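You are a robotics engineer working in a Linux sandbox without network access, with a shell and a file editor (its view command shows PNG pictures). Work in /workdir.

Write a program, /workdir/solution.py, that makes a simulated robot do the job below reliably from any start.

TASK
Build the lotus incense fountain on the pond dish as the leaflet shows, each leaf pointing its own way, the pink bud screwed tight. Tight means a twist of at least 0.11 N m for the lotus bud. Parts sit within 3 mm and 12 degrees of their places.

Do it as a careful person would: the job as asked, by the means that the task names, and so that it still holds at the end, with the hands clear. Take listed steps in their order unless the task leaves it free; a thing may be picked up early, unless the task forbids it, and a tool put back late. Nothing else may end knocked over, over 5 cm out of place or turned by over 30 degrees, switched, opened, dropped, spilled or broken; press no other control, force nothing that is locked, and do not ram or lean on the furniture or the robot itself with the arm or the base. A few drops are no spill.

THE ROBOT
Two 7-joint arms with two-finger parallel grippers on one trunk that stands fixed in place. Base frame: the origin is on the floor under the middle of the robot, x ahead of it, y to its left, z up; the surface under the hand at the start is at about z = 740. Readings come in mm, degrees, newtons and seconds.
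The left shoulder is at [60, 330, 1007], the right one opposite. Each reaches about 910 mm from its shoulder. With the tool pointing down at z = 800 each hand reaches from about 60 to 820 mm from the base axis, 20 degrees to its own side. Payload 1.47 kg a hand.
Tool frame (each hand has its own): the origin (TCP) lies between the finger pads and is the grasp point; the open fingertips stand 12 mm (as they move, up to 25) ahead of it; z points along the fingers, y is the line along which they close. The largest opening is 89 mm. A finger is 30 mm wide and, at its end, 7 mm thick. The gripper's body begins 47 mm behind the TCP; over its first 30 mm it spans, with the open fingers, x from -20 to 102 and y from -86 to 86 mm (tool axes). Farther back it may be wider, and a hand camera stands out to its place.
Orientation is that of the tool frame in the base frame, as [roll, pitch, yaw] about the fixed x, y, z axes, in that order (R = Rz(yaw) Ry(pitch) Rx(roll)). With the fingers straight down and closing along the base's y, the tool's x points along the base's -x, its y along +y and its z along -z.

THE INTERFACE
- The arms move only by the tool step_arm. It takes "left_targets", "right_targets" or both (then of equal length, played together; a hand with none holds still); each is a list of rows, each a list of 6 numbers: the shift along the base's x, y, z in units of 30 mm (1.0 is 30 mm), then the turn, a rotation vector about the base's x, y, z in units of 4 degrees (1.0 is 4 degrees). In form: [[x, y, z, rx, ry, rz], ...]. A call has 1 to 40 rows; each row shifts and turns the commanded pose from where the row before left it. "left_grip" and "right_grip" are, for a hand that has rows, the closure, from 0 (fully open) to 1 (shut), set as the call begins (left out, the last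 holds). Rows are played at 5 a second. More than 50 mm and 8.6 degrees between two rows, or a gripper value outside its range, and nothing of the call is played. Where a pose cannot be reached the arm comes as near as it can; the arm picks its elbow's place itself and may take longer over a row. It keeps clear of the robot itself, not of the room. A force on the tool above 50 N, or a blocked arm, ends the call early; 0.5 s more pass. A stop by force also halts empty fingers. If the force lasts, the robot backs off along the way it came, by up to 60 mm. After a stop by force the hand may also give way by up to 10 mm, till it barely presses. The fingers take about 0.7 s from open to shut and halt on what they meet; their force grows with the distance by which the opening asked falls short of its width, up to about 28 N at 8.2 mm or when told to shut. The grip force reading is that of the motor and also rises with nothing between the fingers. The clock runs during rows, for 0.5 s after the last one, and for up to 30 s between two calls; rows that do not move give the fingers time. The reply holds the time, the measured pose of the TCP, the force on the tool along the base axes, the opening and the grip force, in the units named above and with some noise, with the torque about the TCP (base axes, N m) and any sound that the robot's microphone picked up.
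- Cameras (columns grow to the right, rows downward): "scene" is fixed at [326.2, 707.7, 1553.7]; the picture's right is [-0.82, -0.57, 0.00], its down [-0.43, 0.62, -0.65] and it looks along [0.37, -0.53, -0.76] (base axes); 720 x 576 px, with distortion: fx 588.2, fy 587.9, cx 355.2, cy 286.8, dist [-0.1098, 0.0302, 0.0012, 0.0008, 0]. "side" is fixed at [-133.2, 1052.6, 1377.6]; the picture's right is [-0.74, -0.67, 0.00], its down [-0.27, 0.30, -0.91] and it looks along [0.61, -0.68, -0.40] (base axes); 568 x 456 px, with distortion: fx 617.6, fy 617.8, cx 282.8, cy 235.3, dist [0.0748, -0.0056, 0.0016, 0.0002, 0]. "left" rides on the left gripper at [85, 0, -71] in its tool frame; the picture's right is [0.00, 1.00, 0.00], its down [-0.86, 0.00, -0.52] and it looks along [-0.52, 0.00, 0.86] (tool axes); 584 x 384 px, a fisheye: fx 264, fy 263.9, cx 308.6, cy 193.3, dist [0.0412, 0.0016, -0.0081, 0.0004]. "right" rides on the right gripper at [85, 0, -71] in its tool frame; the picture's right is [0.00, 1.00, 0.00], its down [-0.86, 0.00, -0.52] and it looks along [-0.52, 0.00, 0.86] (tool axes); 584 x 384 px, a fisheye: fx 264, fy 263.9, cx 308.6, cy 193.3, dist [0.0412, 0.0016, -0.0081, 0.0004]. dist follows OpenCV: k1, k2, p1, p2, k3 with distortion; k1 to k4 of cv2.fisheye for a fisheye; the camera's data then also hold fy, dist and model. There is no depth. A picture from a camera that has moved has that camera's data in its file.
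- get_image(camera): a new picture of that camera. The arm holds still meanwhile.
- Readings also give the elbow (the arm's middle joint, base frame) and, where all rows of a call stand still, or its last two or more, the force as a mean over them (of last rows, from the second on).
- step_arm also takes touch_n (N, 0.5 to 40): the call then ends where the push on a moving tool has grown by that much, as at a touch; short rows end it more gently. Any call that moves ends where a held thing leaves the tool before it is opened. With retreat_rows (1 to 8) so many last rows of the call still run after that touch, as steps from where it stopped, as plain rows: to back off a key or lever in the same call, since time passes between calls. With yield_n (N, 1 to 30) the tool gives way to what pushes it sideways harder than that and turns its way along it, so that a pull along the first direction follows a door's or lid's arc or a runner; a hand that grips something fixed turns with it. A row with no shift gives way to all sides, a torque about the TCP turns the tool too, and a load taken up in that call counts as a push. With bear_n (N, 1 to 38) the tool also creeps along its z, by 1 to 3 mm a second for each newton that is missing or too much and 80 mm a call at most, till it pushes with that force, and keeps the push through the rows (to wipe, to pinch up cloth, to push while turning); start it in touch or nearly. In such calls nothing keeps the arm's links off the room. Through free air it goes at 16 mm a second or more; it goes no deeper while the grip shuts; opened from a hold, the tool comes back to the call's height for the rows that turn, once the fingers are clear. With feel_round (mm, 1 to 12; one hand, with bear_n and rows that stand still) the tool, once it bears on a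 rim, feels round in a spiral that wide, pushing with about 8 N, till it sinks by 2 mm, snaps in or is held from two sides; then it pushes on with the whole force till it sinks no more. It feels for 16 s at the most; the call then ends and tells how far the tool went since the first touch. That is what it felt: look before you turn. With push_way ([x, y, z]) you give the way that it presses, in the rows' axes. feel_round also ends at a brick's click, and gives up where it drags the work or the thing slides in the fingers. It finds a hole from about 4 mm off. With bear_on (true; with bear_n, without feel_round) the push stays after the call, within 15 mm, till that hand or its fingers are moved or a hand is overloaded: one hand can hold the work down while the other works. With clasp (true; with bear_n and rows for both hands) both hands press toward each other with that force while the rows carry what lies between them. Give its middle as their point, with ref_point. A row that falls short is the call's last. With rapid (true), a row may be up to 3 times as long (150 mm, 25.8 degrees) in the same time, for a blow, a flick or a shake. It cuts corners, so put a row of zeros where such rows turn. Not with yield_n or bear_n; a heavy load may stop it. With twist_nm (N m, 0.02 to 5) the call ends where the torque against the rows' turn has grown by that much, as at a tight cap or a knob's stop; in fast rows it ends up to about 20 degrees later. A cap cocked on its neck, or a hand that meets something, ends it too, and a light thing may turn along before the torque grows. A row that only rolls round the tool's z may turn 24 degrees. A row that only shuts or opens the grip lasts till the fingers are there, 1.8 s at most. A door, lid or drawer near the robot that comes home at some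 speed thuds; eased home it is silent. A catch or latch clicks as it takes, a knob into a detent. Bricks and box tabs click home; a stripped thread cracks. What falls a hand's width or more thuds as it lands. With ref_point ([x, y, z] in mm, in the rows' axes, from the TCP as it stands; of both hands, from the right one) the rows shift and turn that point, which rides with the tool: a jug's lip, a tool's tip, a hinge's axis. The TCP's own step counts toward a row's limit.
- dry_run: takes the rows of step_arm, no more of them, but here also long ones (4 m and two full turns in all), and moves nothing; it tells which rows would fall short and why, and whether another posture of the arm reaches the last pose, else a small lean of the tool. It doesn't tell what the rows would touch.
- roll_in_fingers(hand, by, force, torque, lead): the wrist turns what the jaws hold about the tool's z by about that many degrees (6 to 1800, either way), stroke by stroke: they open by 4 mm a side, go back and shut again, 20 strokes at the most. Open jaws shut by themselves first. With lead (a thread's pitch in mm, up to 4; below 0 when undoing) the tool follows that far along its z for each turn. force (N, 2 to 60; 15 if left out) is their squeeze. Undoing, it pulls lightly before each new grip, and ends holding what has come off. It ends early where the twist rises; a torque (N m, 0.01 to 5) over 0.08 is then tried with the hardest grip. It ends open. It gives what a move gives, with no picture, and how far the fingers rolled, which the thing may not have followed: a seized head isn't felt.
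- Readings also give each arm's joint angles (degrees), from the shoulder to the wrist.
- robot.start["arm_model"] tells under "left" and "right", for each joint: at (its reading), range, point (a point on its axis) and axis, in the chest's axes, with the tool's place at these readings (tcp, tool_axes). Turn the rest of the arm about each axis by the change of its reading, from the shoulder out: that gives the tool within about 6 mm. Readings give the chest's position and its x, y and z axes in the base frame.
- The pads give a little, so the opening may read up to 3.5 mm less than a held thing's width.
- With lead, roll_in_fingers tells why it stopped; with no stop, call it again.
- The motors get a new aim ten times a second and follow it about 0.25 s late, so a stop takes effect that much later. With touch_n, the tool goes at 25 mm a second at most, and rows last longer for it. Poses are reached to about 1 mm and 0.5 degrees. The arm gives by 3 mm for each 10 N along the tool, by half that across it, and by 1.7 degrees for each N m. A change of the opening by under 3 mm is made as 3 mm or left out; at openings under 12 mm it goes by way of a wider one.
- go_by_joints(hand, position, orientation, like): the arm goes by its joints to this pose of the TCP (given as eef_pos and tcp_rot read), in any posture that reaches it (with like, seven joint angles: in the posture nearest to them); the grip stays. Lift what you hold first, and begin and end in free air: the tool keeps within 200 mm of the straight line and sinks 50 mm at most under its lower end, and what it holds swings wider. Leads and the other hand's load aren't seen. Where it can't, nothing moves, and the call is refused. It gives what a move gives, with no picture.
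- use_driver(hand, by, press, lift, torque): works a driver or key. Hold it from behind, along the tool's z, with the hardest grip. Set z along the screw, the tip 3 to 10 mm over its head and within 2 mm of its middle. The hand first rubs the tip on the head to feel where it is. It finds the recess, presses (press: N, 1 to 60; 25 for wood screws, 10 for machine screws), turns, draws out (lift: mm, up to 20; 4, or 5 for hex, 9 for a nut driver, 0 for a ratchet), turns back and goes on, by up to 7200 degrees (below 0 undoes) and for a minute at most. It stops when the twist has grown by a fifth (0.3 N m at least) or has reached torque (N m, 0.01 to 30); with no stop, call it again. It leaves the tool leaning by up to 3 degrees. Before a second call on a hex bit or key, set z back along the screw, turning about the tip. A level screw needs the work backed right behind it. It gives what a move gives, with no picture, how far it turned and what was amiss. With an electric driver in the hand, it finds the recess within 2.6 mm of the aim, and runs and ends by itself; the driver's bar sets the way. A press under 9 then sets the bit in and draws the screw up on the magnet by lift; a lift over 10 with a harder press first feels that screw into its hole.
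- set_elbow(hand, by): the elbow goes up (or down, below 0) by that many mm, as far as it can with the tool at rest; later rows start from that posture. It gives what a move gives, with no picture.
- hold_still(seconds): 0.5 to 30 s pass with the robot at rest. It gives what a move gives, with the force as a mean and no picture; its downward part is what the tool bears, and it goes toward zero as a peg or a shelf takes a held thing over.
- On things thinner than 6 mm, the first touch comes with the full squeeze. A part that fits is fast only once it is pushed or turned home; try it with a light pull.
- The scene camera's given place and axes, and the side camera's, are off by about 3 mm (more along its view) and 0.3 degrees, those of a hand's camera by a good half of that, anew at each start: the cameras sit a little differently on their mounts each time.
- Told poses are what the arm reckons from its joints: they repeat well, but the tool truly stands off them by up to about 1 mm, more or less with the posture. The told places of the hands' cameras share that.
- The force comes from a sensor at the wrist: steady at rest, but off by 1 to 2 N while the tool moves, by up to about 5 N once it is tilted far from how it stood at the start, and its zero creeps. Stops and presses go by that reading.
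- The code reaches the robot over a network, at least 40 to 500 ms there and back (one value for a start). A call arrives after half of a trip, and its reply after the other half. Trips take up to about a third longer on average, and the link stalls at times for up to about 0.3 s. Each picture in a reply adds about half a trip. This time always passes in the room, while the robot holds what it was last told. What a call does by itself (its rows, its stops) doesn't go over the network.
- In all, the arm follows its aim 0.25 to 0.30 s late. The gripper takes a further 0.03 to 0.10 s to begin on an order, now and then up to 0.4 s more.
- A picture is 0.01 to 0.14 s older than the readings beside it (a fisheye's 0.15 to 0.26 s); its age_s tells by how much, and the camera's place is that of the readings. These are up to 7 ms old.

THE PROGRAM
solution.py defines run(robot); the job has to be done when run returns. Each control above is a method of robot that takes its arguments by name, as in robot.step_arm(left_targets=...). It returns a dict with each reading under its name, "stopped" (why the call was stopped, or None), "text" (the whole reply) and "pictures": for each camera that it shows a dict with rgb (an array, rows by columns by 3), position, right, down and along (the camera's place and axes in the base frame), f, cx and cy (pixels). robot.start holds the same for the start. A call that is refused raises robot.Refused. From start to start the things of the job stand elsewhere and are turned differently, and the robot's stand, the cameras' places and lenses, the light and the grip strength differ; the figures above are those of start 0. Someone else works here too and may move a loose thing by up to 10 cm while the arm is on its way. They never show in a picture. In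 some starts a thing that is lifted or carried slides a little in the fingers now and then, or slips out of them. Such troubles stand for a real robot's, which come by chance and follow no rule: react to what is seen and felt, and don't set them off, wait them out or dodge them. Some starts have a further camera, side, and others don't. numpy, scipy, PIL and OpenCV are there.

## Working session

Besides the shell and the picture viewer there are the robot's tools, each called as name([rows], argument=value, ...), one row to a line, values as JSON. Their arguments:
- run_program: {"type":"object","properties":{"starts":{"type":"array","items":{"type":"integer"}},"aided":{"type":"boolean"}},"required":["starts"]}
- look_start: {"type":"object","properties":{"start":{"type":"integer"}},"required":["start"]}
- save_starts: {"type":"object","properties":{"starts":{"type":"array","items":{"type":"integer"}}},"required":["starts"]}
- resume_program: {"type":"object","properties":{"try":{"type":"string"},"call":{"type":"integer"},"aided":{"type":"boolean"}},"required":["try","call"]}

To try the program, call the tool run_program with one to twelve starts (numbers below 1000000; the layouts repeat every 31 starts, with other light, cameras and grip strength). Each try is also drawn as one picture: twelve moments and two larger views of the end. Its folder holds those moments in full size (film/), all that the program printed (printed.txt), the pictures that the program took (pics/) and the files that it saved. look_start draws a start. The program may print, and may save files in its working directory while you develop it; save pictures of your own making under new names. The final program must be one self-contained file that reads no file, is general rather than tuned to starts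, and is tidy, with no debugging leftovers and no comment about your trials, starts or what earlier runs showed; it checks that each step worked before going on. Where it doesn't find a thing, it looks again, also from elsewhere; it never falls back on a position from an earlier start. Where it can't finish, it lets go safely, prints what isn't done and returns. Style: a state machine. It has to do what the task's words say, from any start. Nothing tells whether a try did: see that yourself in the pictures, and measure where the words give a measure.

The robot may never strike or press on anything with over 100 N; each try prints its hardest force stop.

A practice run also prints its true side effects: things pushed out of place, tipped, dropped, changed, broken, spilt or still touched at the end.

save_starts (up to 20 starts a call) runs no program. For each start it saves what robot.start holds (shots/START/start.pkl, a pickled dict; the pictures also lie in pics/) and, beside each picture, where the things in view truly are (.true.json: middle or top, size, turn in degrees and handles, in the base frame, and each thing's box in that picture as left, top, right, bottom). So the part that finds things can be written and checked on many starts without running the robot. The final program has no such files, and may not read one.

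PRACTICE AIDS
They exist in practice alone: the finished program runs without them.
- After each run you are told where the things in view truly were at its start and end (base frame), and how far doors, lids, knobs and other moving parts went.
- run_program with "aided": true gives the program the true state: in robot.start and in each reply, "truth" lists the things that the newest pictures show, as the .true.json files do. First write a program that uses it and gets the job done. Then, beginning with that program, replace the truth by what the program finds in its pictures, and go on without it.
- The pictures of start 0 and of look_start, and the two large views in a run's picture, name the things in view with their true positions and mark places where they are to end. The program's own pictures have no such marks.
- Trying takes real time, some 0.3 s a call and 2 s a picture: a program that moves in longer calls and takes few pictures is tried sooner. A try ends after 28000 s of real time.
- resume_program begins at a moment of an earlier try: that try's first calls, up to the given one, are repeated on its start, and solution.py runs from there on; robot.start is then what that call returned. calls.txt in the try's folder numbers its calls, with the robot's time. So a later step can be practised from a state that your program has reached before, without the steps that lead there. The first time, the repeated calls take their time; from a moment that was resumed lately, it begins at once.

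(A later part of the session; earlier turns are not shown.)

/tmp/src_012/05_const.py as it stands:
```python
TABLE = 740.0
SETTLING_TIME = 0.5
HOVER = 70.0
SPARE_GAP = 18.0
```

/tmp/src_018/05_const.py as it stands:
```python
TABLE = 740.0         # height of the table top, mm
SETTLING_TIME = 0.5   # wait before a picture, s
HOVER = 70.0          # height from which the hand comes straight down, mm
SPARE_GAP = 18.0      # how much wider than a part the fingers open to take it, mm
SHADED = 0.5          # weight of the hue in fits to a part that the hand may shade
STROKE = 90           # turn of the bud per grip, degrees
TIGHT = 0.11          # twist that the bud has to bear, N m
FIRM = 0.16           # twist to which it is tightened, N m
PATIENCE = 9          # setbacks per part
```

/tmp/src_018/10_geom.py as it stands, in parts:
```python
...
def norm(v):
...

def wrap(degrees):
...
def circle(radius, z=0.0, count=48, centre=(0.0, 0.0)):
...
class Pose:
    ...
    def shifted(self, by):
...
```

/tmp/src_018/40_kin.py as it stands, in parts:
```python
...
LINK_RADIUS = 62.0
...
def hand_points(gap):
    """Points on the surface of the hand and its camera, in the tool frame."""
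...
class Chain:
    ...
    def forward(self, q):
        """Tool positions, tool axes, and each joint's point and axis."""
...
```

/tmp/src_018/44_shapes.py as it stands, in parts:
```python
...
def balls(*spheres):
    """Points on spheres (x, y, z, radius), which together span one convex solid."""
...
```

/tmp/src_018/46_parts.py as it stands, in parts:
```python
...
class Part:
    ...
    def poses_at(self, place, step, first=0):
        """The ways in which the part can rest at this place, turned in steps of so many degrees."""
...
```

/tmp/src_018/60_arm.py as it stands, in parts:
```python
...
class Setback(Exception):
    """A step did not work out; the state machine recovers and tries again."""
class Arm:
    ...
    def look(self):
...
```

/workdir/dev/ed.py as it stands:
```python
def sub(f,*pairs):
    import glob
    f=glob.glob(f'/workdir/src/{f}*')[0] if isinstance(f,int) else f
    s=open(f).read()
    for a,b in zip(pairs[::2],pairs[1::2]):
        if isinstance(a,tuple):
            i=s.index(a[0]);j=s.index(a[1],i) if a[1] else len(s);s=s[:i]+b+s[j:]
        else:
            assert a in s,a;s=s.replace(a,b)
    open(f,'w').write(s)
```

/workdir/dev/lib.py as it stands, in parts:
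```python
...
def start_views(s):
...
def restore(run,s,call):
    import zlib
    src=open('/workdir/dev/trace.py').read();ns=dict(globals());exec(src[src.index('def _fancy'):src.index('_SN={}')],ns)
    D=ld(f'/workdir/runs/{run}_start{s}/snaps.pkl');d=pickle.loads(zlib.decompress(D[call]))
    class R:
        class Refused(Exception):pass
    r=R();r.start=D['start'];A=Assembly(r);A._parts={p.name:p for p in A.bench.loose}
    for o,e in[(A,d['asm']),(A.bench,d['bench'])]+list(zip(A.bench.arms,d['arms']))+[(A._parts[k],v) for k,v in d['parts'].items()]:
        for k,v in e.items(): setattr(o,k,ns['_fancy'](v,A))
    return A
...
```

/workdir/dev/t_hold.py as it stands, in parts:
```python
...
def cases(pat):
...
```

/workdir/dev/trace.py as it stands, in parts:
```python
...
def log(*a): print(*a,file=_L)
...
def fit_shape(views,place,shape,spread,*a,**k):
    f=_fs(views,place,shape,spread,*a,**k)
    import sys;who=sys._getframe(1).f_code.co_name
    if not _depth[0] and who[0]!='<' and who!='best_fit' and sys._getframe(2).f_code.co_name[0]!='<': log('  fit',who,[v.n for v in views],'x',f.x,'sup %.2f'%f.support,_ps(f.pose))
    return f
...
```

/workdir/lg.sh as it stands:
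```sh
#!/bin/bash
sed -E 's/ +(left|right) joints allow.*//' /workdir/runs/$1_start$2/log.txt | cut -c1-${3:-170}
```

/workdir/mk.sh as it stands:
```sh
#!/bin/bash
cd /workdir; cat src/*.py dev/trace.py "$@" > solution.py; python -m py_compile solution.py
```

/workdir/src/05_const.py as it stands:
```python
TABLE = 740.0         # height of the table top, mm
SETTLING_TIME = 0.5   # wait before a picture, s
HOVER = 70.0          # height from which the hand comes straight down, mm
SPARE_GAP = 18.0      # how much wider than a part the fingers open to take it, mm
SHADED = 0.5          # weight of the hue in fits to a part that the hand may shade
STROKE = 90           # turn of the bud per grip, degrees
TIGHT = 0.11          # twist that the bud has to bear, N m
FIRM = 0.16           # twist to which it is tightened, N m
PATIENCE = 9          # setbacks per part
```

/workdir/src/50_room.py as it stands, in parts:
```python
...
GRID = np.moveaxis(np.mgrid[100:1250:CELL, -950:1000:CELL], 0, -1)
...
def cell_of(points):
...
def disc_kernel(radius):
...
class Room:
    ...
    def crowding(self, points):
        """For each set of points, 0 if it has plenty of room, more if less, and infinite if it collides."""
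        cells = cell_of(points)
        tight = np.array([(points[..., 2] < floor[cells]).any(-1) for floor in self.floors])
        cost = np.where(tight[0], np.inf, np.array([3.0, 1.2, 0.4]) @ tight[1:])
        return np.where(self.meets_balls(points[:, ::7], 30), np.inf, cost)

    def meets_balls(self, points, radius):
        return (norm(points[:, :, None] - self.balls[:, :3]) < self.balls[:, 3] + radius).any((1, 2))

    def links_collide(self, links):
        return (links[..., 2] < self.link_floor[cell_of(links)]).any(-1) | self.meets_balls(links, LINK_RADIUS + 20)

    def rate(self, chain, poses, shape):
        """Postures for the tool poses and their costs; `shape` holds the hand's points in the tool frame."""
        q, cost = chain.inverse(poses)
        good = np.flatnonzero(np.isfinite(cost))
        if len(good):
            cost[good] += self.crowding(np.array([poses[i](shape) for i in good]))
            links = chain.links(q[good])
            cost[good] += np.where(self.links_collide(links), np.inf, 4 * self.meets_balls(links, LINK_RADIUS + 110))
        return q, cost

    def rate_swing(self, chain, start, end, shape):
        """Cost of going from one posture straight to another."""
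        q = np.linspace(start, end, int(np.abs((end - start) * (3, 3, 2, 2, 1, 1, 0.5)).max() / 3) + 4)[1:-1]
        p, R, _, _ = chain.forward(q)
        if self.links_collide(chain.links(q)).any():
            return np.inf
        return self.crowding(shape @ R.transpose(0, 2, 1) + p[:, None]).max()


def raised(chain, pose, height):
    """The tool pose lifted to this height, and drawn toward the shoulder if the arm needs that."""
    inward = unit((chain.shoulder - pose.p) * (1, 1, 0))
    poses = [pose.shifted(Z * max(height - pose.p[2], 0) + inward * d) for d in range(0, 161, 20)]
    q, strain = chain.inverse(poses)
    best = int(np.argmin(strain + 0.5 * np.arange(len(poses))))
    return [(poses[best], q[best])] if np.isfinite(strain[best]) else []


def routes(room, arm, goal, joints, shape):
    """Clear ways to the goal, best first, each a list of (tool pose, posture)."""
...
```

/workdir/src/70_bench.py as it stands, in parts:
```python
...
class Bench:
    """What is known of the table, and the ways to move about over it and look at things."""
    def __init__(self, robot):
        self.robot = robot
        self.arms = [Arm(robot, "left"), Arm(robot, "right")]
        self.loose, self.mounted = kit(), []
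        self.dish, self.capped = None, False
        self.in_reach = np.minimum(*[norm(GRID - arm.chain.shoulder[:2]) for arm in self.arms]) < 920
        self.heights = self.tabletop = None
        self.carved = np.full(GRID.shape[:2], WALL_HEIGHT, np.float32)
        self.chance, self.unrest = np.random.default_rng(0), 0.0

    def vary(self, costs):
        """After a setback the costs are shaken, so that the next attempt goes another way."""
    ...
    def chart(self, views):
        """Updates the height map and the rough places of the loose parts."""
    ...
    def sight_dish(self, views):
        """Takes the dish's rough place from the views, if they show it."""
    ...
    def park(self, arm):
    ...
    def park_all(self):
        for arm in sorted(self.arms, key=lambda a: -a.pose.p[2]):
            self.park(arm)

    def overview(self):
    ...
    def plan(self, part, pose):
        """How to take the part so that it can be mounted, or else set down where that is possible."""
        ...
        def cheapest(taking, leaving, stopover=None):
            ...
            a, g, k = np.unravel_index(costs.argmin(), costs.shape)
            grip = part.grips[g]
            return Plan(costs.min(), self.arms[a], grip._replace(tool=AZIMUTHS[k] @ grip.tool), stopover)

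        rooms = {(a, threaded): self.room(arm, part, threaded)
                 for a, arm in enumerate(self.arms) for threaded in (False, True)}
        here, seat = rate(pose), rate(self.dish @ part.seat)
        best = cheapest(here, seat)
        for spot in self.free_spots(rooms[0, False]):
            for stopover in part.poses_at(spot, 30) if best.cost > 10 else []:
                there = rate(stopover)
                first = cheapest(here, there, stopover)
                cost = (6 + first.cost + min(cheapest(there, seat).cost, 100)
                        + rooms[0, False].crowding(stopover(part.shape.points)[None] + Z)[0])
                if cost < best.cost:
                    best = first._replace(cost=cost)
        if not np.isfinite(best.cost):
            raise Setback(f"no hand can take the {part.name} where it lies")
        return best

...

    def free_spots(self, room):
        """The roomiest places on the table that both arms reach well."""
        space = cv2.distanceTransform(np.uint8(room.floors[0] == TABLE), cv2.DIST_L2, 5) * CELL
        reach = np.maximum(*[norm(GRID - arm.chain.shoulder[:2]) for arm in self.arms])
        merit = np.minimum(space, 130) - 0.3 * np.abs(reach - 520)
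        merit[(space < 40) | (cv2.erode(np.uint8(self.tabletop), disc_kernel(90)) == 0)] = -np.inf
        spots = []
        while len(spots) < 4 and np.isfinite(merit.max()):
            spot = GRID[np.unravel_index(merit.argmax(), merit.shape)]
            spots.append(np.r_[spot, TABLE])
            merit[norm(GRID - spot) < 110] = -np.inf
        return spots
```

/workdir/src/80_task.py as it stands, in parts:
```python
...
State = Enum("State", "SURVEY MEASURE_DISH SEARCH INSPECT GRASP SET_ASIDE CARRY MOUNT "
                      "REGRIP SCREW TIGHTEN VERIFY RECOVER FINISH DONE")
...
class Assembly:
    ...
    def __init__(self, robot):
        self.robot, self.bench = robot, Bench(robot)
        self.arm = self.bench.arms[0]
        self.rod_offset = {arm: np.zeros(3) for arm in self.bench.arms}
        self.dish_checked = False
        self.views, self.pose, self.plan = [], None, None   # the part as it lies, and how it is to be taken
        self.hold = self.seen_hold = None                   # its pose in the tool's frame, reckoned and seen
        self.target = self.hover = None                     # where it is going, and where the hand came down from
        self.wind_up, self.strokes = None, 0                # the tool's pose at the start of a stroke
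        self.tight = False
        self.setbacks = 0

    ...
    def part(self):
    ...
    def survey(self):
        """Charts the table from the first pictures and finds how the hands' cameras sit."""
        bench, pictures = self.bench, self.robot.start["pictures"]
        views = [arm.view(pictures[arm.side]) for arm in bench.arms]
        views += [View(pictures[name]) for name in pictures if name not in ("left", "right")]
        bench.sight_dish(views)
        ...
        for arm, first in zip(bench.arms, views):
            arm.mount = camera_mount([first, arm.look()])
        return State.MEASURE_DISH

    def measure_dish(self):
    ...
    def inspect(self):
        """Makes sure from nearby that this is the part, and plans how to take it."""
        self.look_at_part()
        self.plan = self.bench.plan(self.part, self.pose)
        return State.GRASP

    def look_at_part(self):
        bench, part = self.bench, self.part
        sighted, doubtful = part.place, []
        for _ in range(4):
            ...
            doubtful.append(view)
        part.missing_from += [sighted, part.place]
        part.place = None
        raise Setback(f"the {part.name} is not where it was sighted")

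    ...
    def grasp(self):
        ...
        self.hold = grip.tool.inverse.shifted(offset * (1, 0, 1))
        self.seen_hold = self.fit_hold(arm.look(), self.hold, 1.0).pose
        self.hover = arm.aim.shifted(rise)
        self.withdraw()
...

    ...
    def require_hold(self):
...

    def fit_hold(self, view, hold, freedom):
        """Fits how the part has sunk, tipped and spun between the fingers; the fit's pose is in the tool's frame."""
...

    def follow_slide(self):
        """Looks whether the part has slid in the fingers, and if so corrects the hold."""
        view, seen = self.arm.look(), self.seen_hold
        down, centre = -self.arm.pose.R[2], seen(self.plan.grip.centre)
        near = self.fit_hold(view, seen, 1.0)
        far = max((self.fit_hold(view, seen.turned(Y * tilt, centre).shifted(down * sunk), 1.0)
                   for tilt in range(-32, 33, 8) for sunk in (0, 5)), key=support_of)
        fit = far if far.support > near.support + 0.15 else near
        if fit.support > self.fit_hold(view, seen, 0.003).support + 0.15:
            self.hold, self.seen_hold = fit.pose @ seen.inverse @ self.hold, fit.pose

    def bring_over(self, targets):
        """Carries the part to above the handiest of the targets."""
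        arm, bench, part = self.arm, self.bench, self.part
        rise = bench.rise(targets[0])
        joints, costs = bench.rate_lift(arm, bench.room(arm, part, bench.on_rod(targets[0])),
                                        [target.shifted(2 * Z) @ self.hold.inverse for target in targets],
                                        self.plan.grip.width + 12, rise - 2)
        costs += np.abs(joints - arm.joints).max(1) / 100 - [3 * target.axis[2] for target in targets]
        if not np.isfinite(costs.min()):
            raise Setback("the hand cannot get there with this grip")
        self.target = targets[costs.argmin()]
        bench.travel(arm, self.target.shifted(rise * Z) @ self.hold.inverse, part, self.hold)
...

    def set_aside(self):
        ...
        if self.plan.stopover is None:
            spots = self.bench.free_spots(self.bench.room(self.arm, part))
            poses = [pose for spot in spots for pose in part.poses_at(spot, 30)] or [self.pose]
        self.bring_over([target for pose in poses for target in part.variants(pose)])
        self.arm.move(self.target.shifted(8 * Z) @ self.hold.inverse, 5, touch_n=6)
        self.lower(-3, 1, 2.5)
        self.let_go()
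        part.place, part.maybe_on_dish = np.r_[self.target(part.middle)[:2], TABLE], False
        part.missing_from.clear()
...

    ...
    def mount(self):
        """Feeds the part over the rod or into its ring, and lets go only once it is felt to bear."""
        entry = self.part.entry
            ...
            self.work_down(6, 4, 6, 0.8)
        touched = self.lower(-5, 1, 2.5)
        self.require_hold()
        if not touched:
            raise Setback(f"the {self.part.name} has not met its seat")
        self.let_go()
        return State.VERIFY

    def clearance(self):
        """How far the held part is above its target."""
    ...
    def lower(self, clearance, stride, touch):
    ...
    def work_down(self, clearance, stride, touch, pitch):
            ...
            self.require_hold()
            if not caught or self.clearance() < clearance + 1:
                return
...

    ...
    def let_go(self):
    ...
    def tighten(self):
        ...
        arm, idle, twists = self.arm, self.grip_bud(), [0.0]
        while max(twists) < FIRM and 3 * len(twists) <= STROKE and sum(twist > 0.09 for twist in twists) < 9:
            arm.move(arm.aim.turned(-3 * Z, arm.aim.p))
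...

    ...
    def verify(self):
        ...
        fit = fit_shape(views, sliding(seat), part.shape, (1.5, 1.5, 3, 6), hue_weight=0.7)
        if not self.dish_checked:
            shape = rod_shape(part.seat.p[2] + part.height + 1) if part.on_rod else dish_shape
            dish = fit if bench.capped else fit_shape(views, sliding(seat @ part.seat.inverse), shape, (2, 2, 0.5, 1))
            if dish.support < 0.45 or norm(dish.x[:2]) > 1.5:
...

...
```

```bash
cd /workdir && ./lg.sh 019 9 170 | awk '/== INSPECT bud/{c++} c==1' | head -48 | tail -44; python dev/tw.py 019 9 2 6 13
```

```text
  plan 2.35 left lean 78 29.2 None
== GRASP bud (after call 298, cpu 69)
   #299 t589 step l targets=2 grip=0.47 p [510.3, 235.5, 812.2] F [0.38, 0.14, 0.16] T [-0.04, 0.08, 0.0] gap 47.6 
   #300 t590 go_b l p [510.6, 235.3, 870.0] F [0.7, 0.3, 0.6] T [-0.05, 0.13, 0.0] gap 47.6 q [   7    5    4  127    0   46 -122] 
   #301 t593 go_b l p [515.3, 234.6, 843.8] F [0.7, 0.0, 0.5] T [0.0, 0.14, -0.01] gap 47.6 q [  9   4   1 137  13  28 -43] 
   #302 truth left [510.0, 239.0, 754.0] -43.0 89 [740.0, 769.0]
  fit follow_part [109] x [ 0.03  0.37 -0.23  0.58] sup 0.90 [524.4  226.26 755.14] yaw 137.9 tilt 90.0
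  fit follow_part [108, 109] x [ 0.07  0.17 -0.2   0.17] sup 0.94 [524.37 225.97 755.17] yaw 137.5 tilt 90.0
   #303 t597 step l targets=15 touch_n=6 p [515.3, 234.3, 772.9] F [0.7, -0.2, 0.5] T [0.03, 0.12, -0.02] gap 47.6 
   #304 truth left [510.0, 239.0, 754.0] -43.0 89 [740.0, 769.0]
  fit follow_part [110] x [-0.26  0.34  0.03  0.24] sup 1.00 [524.15 226.36 755.2 ] yaw 137.7 tilt 90.0
  fit follow_part [108, 109, 110] x [-0.09  0.11  0.17  0.34] sup 0.95 [524.34 226.15 755.34] yaw 137.8 tilt 90.0
   #305 t598 step l targets=1 p [515.2, 234.5, 772.9] F [0.6, 0.1, 0.5] T [-0.01, 0.12, -0.02] gap 47.6 
   #306 t600 step l targets=2 grip=0.81 p [515.2, 234.5, 772.9] F [0.55, 0.11, 0.65] T [0.01, 0.12, -0.01] gap 28.8 
   #307 truth left [510.0, 239.0, 755.0] -19.0 89 [740.0, 769.0]
  fit fit_hold [111] x [ 0.01 -0.16 -0.96  0.01] sup 0.93 [524.15 225.74 755.36] yaw 156.2 tilt 89.1
   #308 t602 step l targets=6 p [514.7, 235.3, 843.6] F [0.6, 0.1, -0.2] T [0.0, 0.11, -0.03] gap 28.8 
== CARRY bud (after call 308, cpu 69)
   #309 t604 go_b l p [514.9, 234.6, 990.1] F [0.4, 0.3, 0.3] T [-0.04, 0.09, -0.02] gap 28.8 q [  8  -8   0 125   8  53 -37] 
   #310 t606 go_b l p [556.5, 147.5, 964.3] F [0.8, 0.0, -0.1] T [0.04, 0.11, -0.07] gap 28.8 q [  3  17   1 100  39  77   9] 
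   #311 t608 go_b l p [616.7, 85.8, 989.3] F [0.5, 0.0, 0.0] T [0.06, 0.03, -0.09] gap 28.8 q [  0  43   1  75  68 100  56] 
   #312 t609 go_b l p [616.4, 86.0, 954.2] F [0.4, -0.1, -0.1] T [0.05, 0.04, -0.09] gap 28.8 q [ 0 46  1 76 68 98 53] 
   #313 truth left [610.0, 69.0, 961.0] 70.0 1 [942.0, 981.0]
  fit fit_hold [112] x [-0.05 -0.28  2.55 -0.05] sup 0.98 [610.68  69.9  942.26] yaw -110.2 tilt 1.5
  fit fit_hold [112] x [-0.09 -0.    0.    0.  ] sup 0.98 [610.47  69.43 941.98] yaw -110.2 tilt 1.0
== MOUNT bud (after call 313, cpu 69)
   #314 t611 step l targets=3 touch_n=6 p [616.4, 86.0, 942.5] F [0.8, -0.2, 0.0] T [0.06, 0.04, -0.13] gap 28.8 
   #315 t612 step l targets=4 p [616.7, 86.0, 933.2] F [0.3, 0.0, -0.3] T [0.01, 0.04, -0.05] gap 28.8 
   #316 t615 step l targets=10 touch_n=2.5 p [616.8, 86.5, 928.0] F [0.3, 0.3, 0.4] T [0.06, 0.04, -0.08] gap 28.8 q [ 0 49  1 75 67 97 51] STOP in row 8 (left hand): tou
  lower to 10.0 stopped at 14.3
   #317 t616 step l targets=1 p [617.1, 85.4, 933.0] F [0.4, 0.2, -0.5] T [-0.01, 0.05, -0.07] gap 28.8 
   #318 t616 step l targets=1 p [616.1, 84.8, 930.8] F [0.5, -0.1, 0.0] T [0.06, 0.03, -0.1] gap 28.8 
   #319 t618 step l targets=8 touch_n=2.5 p [616.3, 84.9, 928.6] F [0.6, -0.2, 1.1] T [0.08, 0.02, -0.1] gap 28.8 q [ 0 49  2 76 67 97 51] STOP in row 7 (left hand): touc
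  lower to 10.0 stopped at 14.9
   #320 t619 step l targets=1 p [615.8, 85.2, 933.6] F [0.4, -0.1, -0.3] T [0.02, 0.04, -0.08] gap 28.8 
   #321 t620 step l targets=1 p [617.6, 86.8, 931.4] F [0.5, -0.3, 0.1] T [0.08, 0.03, -0.1] gap 28.8 
   #322 t622 step l targets=8 touch_n=2.5 p [617.1, 86.8, 927.9] F [0.0, 0.1, 0.6] T [0.05, 0.05, -0.1] gap 28.8 q [ 0 49  2 75 67 97 51] STOP in row 6 (left hand): touch
  lower to 10.0 stopped at 14.2
   #323 t623 step l targets=1 p [617.3, 86.8, 933.0] F [0.2, 0.1, 0.1] T [0.08, 0.02, -0.04] gap 28.8 
   #324 t624 step l targets=1 p [617.5, 85.5, 930.6] F [0.5, -0.3, -0.2] T [0.04, 0.05, -0.1] gap 28.8 
   #325 t625 step l targets=7 touch_n=2.5 p [617.7, 86.0, 928.4] F [0.6, -0.3, 0.7] T [0.04, 0.04, -0.09] gap 28.8 q [ 0 49  2 75 67 97 51] STOP in row 6 (left hand): tou
  lower to 10.0 stopped at 14.7
   #326 t626 step l targets=1 p [617.5, 85.7, 933.5] F [0.5, 0.0, -0.2] T [0.02, 0.04, -0.09] gap 28.8 
   #327 t627 step l targets=1 p [616.1, 86.6, 931.4] F [0.3, -0.2, 0.0] T [0.07, 0.02, -0.08] gap 28.8 
9 
  REGRIP@332 1/0 3/2 0/1 -1/1 1/1 0/1 0/1 0/0 0/1 0/1 0/1 2/0 1/0 3/1 -1/0 -1/0 -1/0 -1/1 1/2 2/2 1/1 2/2 -1/1 6/0 -11/1!6 
  TIGHTEN@438 0 2 15 17 0 -1 -1 -1
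2 
  REGRIP@377 1/1 2/1 1/1 0/1 0/1 1/1 2/1 0/2 1/1 4/2 4/1 2/1 3/1 1/2 1/1 1/1 1/2 1/0 0/1 0/1 0/1 1/1 0/1 5/2 -8/2!6 
  TIGHTEN@481 2 2 13 12 10 14 19 2 2 2 2
6 
  REGRIP@373 0/0 -1/0 2/1 -1/0 2/2 -1/1 2/1 0/0 -1/0 3/3 -1/1 1/1 -3/1 -1/1 -1/1 -1/1 3/1 0/1 2/2 2/2 0/1 -2/1 -2/1 5/1 -1/1!3 
  TIGHTEN@478 1 1 10 10 9 11 13 16 17 1 1 0 0
13 
  REGRIP@358 1/1 3/2 -1/1 0/1 1/1 3/1 3/1 -1/1 1/1 2/1 1/1 1/1 0/1 0/1 1/1 0/2 4/1 3/1 0/1 -1/0 0/1 0/1 0/1 6/1 -7/0!5 
  TIGHTEN@464 3 2 12 12 14 15 15 18 23 3 2 2 2
```

```bash
cd /workdir && ls runs/019_start9/film runs/019_start9; ./lg.sh 019 9 170 | awk '/== REGRIP bud/{c++} c==1' | head -12;  ./lg.sh 019 9 170 | tail -32 | cut -c1-150
```

```text
runs/019_start9:
calls.txt
film
film.png
log.txt
pics
printed.txt
snaps.pkl
solution.py
views.pkl

runs/019_start9/film:
00_0s.png
01_44s.png
02_91s.png
03_131s.png
04_185s.png
05_265s.png
06_378s.png
07_481s.png
08_566s.png
09_642s.png
10_797s.png
11_887s.png
== REGRIP bud (after call 332, cpu 70)
   #333 t637 step l targets=2 grip=0.54 p [615.1, 86.7, 954.2] F [0.51, -0.12, 0.26] T [0.03, 0.04, -0.1] gap 40.9 
   #334 t639 go_b l p [615.1, 86.6, 1059.4] F [0.6, 0.2, 0.4] T [0.04, 0.03, -0.09] gap 40.9 q [  0  39   0  73  70 103  63] 
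   #335 t641 go_b l p [579.8, 63.0, 1013.6] F [0.3, 0.4, 0.5] T [0.0, 0.05, -0.02] gap 40.9 q [13 34  0 67 35 96 13] 
   #336 t642 go_b l p [610.4, 69.1, 1059.0] F [0.7, 0.5, 0.3] T [-0.08, 0.13, 0.0] gap 40.9 q [ 24  29   1  62   0  88 -34] 
   #337 t644 go_b l p [609.7, 70.0, 974.3] F [0.7, 0.2, 0.4] T [-0.04, 0.11, 0.01] gap 40.9 q [ 24  27   1  78   0  73 -34] 
   #338 t648 step l targets=13 touch_n=5 p [610.2, 69.5, 922.7] F [0.9, 0.2, 0.7] T [-0.05, 0.16, 0.0] gap 40.9 
== SCREW bud (after call 338, cpu 70)
   #339 t648 step l targets=1 p [610.2, 69.5, 922.8] F [0.74, 0.26, 0.58] T [-0.06, 0.14, 0.0] gap 40.9 
   #340 t650 step l targets=2 grip=0.81 p [610.2, 69.5, 922.8] F [0.77, 0.27, 0.64] T [-0.06, 0.13, -0.01] gap 28.3 
   #341 t653 step l targets=12 twist_nm=0.1 p [610.1, 69.5, 922.6] F [0.3, 0.0, 0.5] T [-0.02, 0.12, 0.01] gap 28.3 
   #342 t654 step l targets=2 grip=0.57 p [610.1, 69.5, 922.6] F [0.69, 0.1, 0.53] T [-0.01, 0.13, 0.0] gap 38.1 
   #430 t844 step l targets=2 grip=0.57 p [610.1, 69.5, 922.5] F [0.92, 0.1, 0.56] T [-0.02, 0.17, 0.0] gap 38.1 
== SCREW bud (after call 430, cpu 71)
   #431 t848 step l targets=12 p [610.0, 69.7, 922.5] F [0.7, 0.3, 0.5] T [-0.04, 0.13, 0.0] gap 38.1 
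   #432 t849 step l targets=2 grip=0.81 p [610.0, 69.8, 922.6] F [0.59, 0.31, 0.61] T [-0.02, 0.12, 0.01] gap 28.0 
   #433 t852 step l targets=12 twist_nm=0.1 p [610.4, 69.7, 922.4] F [0.3, 0.0, 0.4] T [-0.01, 0.11, 0.06] gap 28.0 
   #434 t853 step l targets=2 grip=0.57 p [610.4, 69.7, 922.4] F [0.51, 0.0, 0.43] T [0.0, 0.12, 0.01] gap 37.5 
== SCREW bud (after call 434, cpu 71)
   #435 t856 step l targets=12 p [610.0, 70.0, 922.6] F [0.0, 0.1, 0.3] T [-0.01, 0.04, 0.01] gap 37.5 
   #436 t858 step l targets=2 grip=0.81 p [610.1, 69.6, 923.0] F [0.82, 0.38, 0.38] T [-0.02, 0.03, 0.01] gap 28.3 
   #437 t860 step l targets=12 twist_nm=0.1 p [609.9, 69.4, 922.6] F [0.8, 0.2, 0.4] T [-0.01, 0.15, -0.11] gap 28.3 q [ 19  29   8  84  -4  66 -72] S
   #438 t862 step l targets=2 grip=0.57 p [610.0, 69.4, 922.6] F [0.66, 0.19, 0.42] T [-0.01, 0.09, 0.0] gap 38.1 
== TIGHTEN bud (after call 438, cpu 71)
   #439 t863 step l targets=6 p [609.9, 69.5, 922.4] F [0.5, 0.2, 0.6] T [-0.02, 0.09, 0.0] gap 38.1 
   #440 t865 step l targets=2 grip=0.81 p [609.9, 69.6, 922.5] F [0.23, 0.13, 0.71] T [0.0, 0.12, 0.02] gap 28.3 
   #441 t866 step l targets=1 p [610.0, 69.6, 922.5] F [0.1, -0.3, 0.3] T [-0.02, 0.11, 0.15] gap 28.3 
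   #442 t866 step l targets=1 p [610.0, 69.6, 922.5] F [0.4, 0.0, 0.2] T [-0.05, 0.16, 0.17] gap 28.3 
   #443 t868 step l targets=2 grip=0.57 p [610.0, 69.6, 922.5] F [0.7, 0.1, 0.13] T [-0.03, 0.13, 0.0] gap 38.4 
   #444 t869 step l targets=2 grip=0.54 p [610.0, 69.6, 922.5] F [0.75, 0.18, 0.14] T [-0.02, 0.12, -0.01] gap 41.2 
   #445 t870 step l targets=5 p [609.4, 69.4, 974.3] F [0.5, 0.1, 0.5] T [-0.02, 0.11, -0.01] gap 41.2 
   #446 t872 step l targets=2 grip=0.0 p [609.4, 69.4, 974.6] F [0.63, 0.0, 0.47] T [0.01, 0.12, -0.01] gap 88.8 
== VERIFY bud (after call 446, cpu 71)
   #447 t873 go_b l p [609.1, 69.7, 990.5] F [0.6, 0.2, 0.4] T [-0.03, 0.11, 0.0] gap 88.8 q [ 25  27   0  76   0  76 -40] 
   #448 t875 go_b l p [572.8, 69.6, 1015.1] F [0.6, -0.3, 0.1] T [0.02, 0.09, 0.04] gap 88.8 q [  27   -1    2  125  -55   25 -105] 
   #449 truth left [610.0, 70.0, 921.0] 27.0 0 [902.0, 940.0]
   #450 t878 go_b l p [599.8, 31.2, 977.3] F [0.5, 0.2, 0.2] T [-0.04, 0.08, 0.03] gap 88.8 q [ 37  38   0  62 -22  89 -64] 
   #451 truth left [610.0, 70.0, 921.0] 27.0 0 [902.0, 940.0]
  fit verify [113, 114] x [-0.16 -0.18  0.48 -0.73] sup 0.93 [609.99  69.22 901.87] yaw -1.1 tilt 0.0
== FINISH  (after call 451, cpu 72)
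   #452 t880 step l targets=2 grip=0.0 p [599.9, 31.3, 977.3] F [0.36, 0.13, 0.29] T [-0.02, 0.07, 0.03] gap 88.8 
   #453 t880 step l targets=1 p [599.9, 31.3, 977.3] F [0.35, 0.14, 0.27] T [-0.05, 0.07, 0.02] gap 88.8 
   #454 t882 step l targets=2 grip=0.0 p [599.9, 31.3, 977.3] F [0.36, 0.13, 0.28] T [-0.05, 0.08, 0.03] gap 88.8 
   #455 t886 go_b l p [390.0, 319.8, 1050.4] F [0.5, -0.1, 0.4] T [0.04, 0.1, 0.0] gap 88.8 q [  0 -29   1 130   0  78 135] 
```

```bash
cd /workdir && cat > tmp/a.py <<'E'
import sys;sys.path.insert(0,'dev')
from t_hold import *
o=[]
for run,s,A,v,t in cases('/workdir/runs/01[1279]*/log.txt'):
    if not A.part.keyed: continue
    p=v.tool@A.hold;f=A.fit_hold(v,A.hold,1.0)
    o.append('%s %.0f/%.0f'%(A.part.name[0],wrap(t[1]-p.yaw-90*(A.part.name=='frog')),f.x[3]))
print(', '.join(sorted(o)))
E
python tmp/a.py
```

```text
f -0/-0, f -0/-1, f -0/0, f -0/1, f -0/1, f -1/-0, f -1/-1, f -1/0, f -1/1, f -1/1, f -1/1, f -3/-0, f -6/-3, f 0/-0, f 0/0, g -0/-0, g -0/-1, g -0/0, g -0/1, g -0/1, g -0/2, g -1/1, g 0/-0, g 0/-0, g 0/0, g 0/0, g 1/0, g 1/2, g 2/3, w -0/-0, w -0/-2, w -1/-1, w -2/-2, w -3/-2, w 0/-0, w 0/-1, w 0/-3, w 0/1, w 1/-0, w 1/0, y -0/-1, y -1/-0, y -1/-1, y -1/-1, y -1/-3, y -4/-5, y 0/-1, y 0/-2, y 1/1, y 1/1, y 1/2
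```

```bash
cd /workdir && cat > tmp/e.py <<'E'
import sys;sys.path.insert(0,'dev')
from ed import sub
sub(80,('    def fit_hold(','    def bring_over'),'''    def follow_slide(self):
        """Looks whether the part has sunk, tipped or spun in the fingers, and if so corrects the hold."""
        def slid(aside, sunk, tipped, spun):
            turned = hold.turned(Y * tipped + hold.axis * spun, hold(self.plan.grip.centre))
            return turned.shifted(Y * aside - view.tool.R[2] * sunk)

        def fit_from(guess=(0, 0, 0, 0), spread=(0.4, 1.5, 3, 1.5)):
            fit = fit_shape([view], lambda x, _: view.tool @ slid(*guess + x), part.shape, spread, hue_weight=SHADED)
            return fit._replace(x=guess + fit.x)

        view, hold, part = self.arm.look(), self.hold, self.part
        near = fit_from()
        far = max((fit_from((0, sunk, tipped, 0)) for tipped in range(-32, 33, 8) for sunk in (0, 5)), key=support_of)
        best = far if far.support > near.support + 0.15 else near
        if best.support > fit_from(spread=(0.4, 0.003, 0.003, 0.003)).support + 0.2:
            _, sunk, tipped, spun = best.x
            plainly_tipped = abs(math.radians(tipped)) * part.radius > 1.75
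            self.hold = slid(0, max(sunk, -1), tipped * plainly_tipped, spun)

''',
'''        self.seen_hold = self.fit_hold(arm.look(), self.hold, 1.0).pose
''','',
'''self.hold = self.seen_hold = None                   # its pose in the tool's frame, reckoned and seen''',
'''self.hold = None                                    # its pose in the tool's frame''',
'self.dish_checked = False\n        self.views','self.surveyed = self.dish_checked = False\n        self.views',
'''arm.look()])
        return State.MEASURE_DISH''','''arm.look()])
        self.surveyed = True
        return State.MEASURE_DISH''',
'''        if not self.dish_checked:
            return State.MEASURE_DISH
        return State.VERIFY if''','''        if not self.dish_checked:
            return State.MEASURE_DISH if self.surveyed else State.SURVEY
        return State.VERIFY if''',
'''        self.look_at_part()
        self.plan =''','''        part, sighted = self.part, self.part.place
        try:
            self.look_at_part()
        except Setback:
            part.missing_from += [sighted, part.place]
            part.place = None
            raise
        self.bench.firm_ground.append(part.place)
        self.plan =''',
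'sighted, doubtful = part.place, []','doubtful = []',
'''        part.missing_from += [sighted, part.place]
        part.place = None
        raise Setback(f"the {part.name} is not where''','''        raise Setback(f"the {part.name} is not where''',
'''        self.lower(-3, 1, 2.5)
        self.let_go()
''','''        self.set_down()
''',
'''        touched = self.lower(-5, 1, 2.5)
        self.require_hold()
        if not touched:
            raise Setback(f"the {self.part.name} has not met its seat")
        self.let_go()
        return State.VERIFY
''','''        self.set_down()
        return State.VERIFY

    def set_down(self):
        """Lowers the part the last bit, and lets go only once it is felt to bear."""
        touched = self.lower(-6, 1, 2.5)
        self.require_hold()
        if not touched:
            raise Setback(f"the {self.part.name} finds nothing to rest on")
        self.let_go()
''',
'"""Feeds the part over the rod or into its ring, and lets go only once it is felt to bear."""','"""Feeds the part over the rod or into its ring."""',
'self.clearance() < clearance + 1:','self.clearance() < clearance + (1 if self.part.on_rod else 2.5):',
'while max(twists) < FIRM and','while min(twists[-2:]) < FIRM and',
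)
sub('src/05_const.py','FIRM = 0.16 ','FIRM = 0.15 ')
sub(70,'''        for arm in sorted(self.arms, key=lambda a: -a.pose.p[2]):
            self.park(arm)
''','''        lower, higher = sorted(self.arms, key=lambda arm: arm.pose.p[2])
        with suppress(Setback):
            self.park(higher)
        self.park(lower)
        self.park(higher)
''',
'''        self.heights = self.tabletop = None
''','''        self.heights = self.tabletop = None
        self.firm_ground = []
''',
'''"""The roomiest places on the table that both arms reach well."""''','''"""The roomiest places that both arms reach well, amid those where the table is seen to carry things."""
        carried = [circle(30, count=8) + place for place in self.firm_ground] + [circle(170) + self.dish.p]
        carried += [part.place for part in self.loose if part.place is not None and norm(part.place - self.dish.p) < 330]
        amid = cv2.fillConvexPoly(np.zeros(GRID.shape[:2], np.uint8),
                                  cv2.convexHull(np.int32(np.c_[cell_of(np.vstack(carried))[::-1]])), 1)''',
'''(cv2.erode(np.uint8(self.tabletop), disc_kernel(90)) == 0)]''','''(amid * cv2.erode(np.uint8(self.tabletop), disc_kernel(60)) == 0)]''')
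sub(50,('    def meets_balls','    def rate('),'''    def meets_balls(self, points, radius):
        return (norm(points[:, :, None] - self.balls[:, :3]) < self.balls[:, 3] + radius).any(-1)

    def links_collide(self, links):
        return (links[..., 2] < self.link_floor[cell_of(links)]) | self.meets_balls(links, LINK_RADIUS + 20)

''',
'self.meets_balls(points[:, ::7], 30),','self.meets_balls(points[:, ::7], 30).any(-1),',
'''cost[good] += np.where(self.links_collide(links), np.inf, 4 * self.meets_balls(links, LINK_RADIUS + 110))''',
'''cramped = self.meets_balls(links, LINK_RADIUS + 110).any(-1)
            cost[good] += np.where(self.links_collide(links).any(-1), np.inf, 4 * cramped)''',
('    def rate_swing','\n\ndef raised'),'''    def rate_swing(self, chain, start, end, shape):
        """Cost of going from one posture straight to another; a link that starts too near something may leave it."""
        q = np.linspace(start, end, int(np.abs((end - start) * (3, 3, 2, 2, 1, 1, 0.5)).max() / 3) + 4)[:-1]
        p, R, _, _ = chain.forward(q[1:])
        links = chain.links(q)
        hits = self.links_collide(links)
        leaving = np.logical_and.accumulate(hits) & (norm(links - links[0]) < 120) & ~hits[-1]
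        if (hits & ~leaving).any():
            return np.inf
        return self.crowding(shape @ R.transpose(0, 2, 1) + p[:, None]).max()
''')
sub('dev/trace.py',"import sys;who","import sys;who",)
E
python tmp/e.py && ./mk.sh && cat > tmp/a.py <<'E'
import sys;sys.path.insert(0,'dev')
from lib import *
class R:
    class Refused(Exception):pass
for s in range(31):
    r=R();r.start,V=start_views(s);b=Bench(r);b.sight_dish(V);b.chart(V);o=[]
    for arm in sorted(b.arms,key=lambda a:-a.pose.p[2]):
        room=b.room(arm,None,others_parked=False)
        o.append(len(routes(room,arm,arm.home,arm.home_joints,hand_points(89))))
        arm.joints=arm.home_joints
    print(s,o,[tuple(map(int,(p-b.dish.p)[:2])) for p in b.free_spots(b.room(arm))])
E
python tmp/a.py
```

```text
0 [11, 11] [(-157, 85), (-112, -80), (70, -157), (-80, -192)]
1 [11, 11] [(-170, 5), (-115, -92), (102, 140), (-7, 135)]
2 [11, 11] [(-160, 60), (-92, -160), (82, 105)]
3 [11, 11] [(-195, -2), (-117, -155), (65, -150)]
4 [11, 11] [(-147, 85), (-122, -72), (-32, -145), (95, -125)]
5 [11, 11] [(-135, -117), (-147, 115), (52, 182), (-72, 220)]
6 [11, 11] [(-205, -117), (-130, 142), (-35, -170), (65, 180)]
7 [11, 11] [(-210, -47), (-180, 60), (-197, -157), (-107, -92)]
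8 [11, 7] [(-175, -5), (-35, -157), (-112, -237), (-107, 82)]
9 [11, 11] [(-205, -5), (-137, 85), (-82, -120), (-25, 155)]
10 [11, 11] [(-145, -90), (-40, -127), (-85, 115), (77, 162)]
11 [11, 11] [(-195, -70), (-142, 92), (-97, -122), (72, -162)]
12 [11, 11] [(-205, 22), (-67, 162), (-102, -150), (42, 182)]
13 [11, 11] [(-157, -135), (-182, 85), (-150, -25), (-47, -152)]
14 [11, 11] [(-172, -10), (-105, -97), (-120, 87), (100, 92)]
15 [11, 11] [(-162, -110), (-170, 0), (-25, 167), (85, 147)]
16 [11, 11] [(-92, 147), (-177, 30), (-112, -150), (80, -222)]
17 [11, 11] [(-62, 165), (-210, 27), (-130, -125), (85, 130)]
18 [11, 11] [(-177, -22), (-120, -120), (-132, 80), (-15, -155)]
19 [11, 1] [(-182, 42), (-147, -117), (-55, -177), (55, -177)]
20 [11, 11] [(-187, 132), (-157, -22), (-77, 132), (-122, -127)]
21 [11, 11] [(-160, -112), (-200, 110), (-90, 130), (-62, -165)]
22 [11, 11] [(-170, 7), (-85, 152), (-160, -102), (67, 187)]
23 [11, 11] [(-170, -10), (-165, 142), (15, 155), (-42, 250)]
24 [11, 7] [(-172, -50), (-45, -170), (-160, 60), (42, 130)]
25 [11, 11] [(-115, -127), (-165, 105), (-57, 140), (122, -92)]
26 [11, 11] [(-135, -100), (-127, 97), (-130, -210), (62, -182)]
27 [11, 7] [(-172, -52), (-150, 80), (-50, 162), (-35, -137)]
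28 [11, 11] [(-147, 87), (-167, -60), (25, 177), (30, -137)]
29 [11, 11] [(-235, -47), (-162, 37), (-150, -117), (-190, 172)]
30 [11, 11] [(-167, -32), (-112, -130), (-87, 125), (42, -155)]
```

```bash
cd /workdir && cat > tmp/e.py <<'E'
import sys;sys.path.insert(0,'dev')
from ed import sub
sub(70,('        for spot in self.free_spots(rooms[0, False]):','        if not np.isfinite(best.cost)'),
'''        for stopover, crowding in self.resting_poses(part) if best.cost > 10 else []:
            there = rate(stopover)
            first = cheapest(here, there, stopover)
            cost = 6 + crowding + first.cost + min(cheapest(there, seat).cost, 100)
            if cost < best.cost:
                best = first._replace(cost=cost)
''',
'''    def free_spots(self, room):''','''    def resting_poses(self, part):
        """Poses in which the part can be set down on the table, each with how crowded it is there."""
        room = self.room(self.arms[0], part)
        poses = [pose for spot in self.free_spots(room) for pose in part.poses_at(spot, 30)]
        rated = [(pose, room.crowding(pose(part.shape.points)[None] + Z)[0]) for pose in poses]
        return [(pose, crowding) for pose, crowding in rated if np.isfinite(crowding)]

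    def free_spots(self, room):''')
sub(80,'''            spots = self.bench.free_spots(self.bench.room(self.arm, part))
            poses = [pose for spot in spots for pose in part.poses_at(spot, 30)] or [self.pose]
''','''            rated = self.bench.resting_poses(part)
            least = min((crowding for _, crowding in rated), default=0)
            poses = [pose for pose, crowding in rated if crowding < least + 1] or [self.pose]
''','self.target = targets[costs.argmin()]','self.target = targets[bench.vary(costs).argmin()]')
sub('dev/trace.py',"who!='best_fit' and","who!='best_fit' and")
E
python tmp/e.py && ./mk.sh
```

```text
(no output)
```

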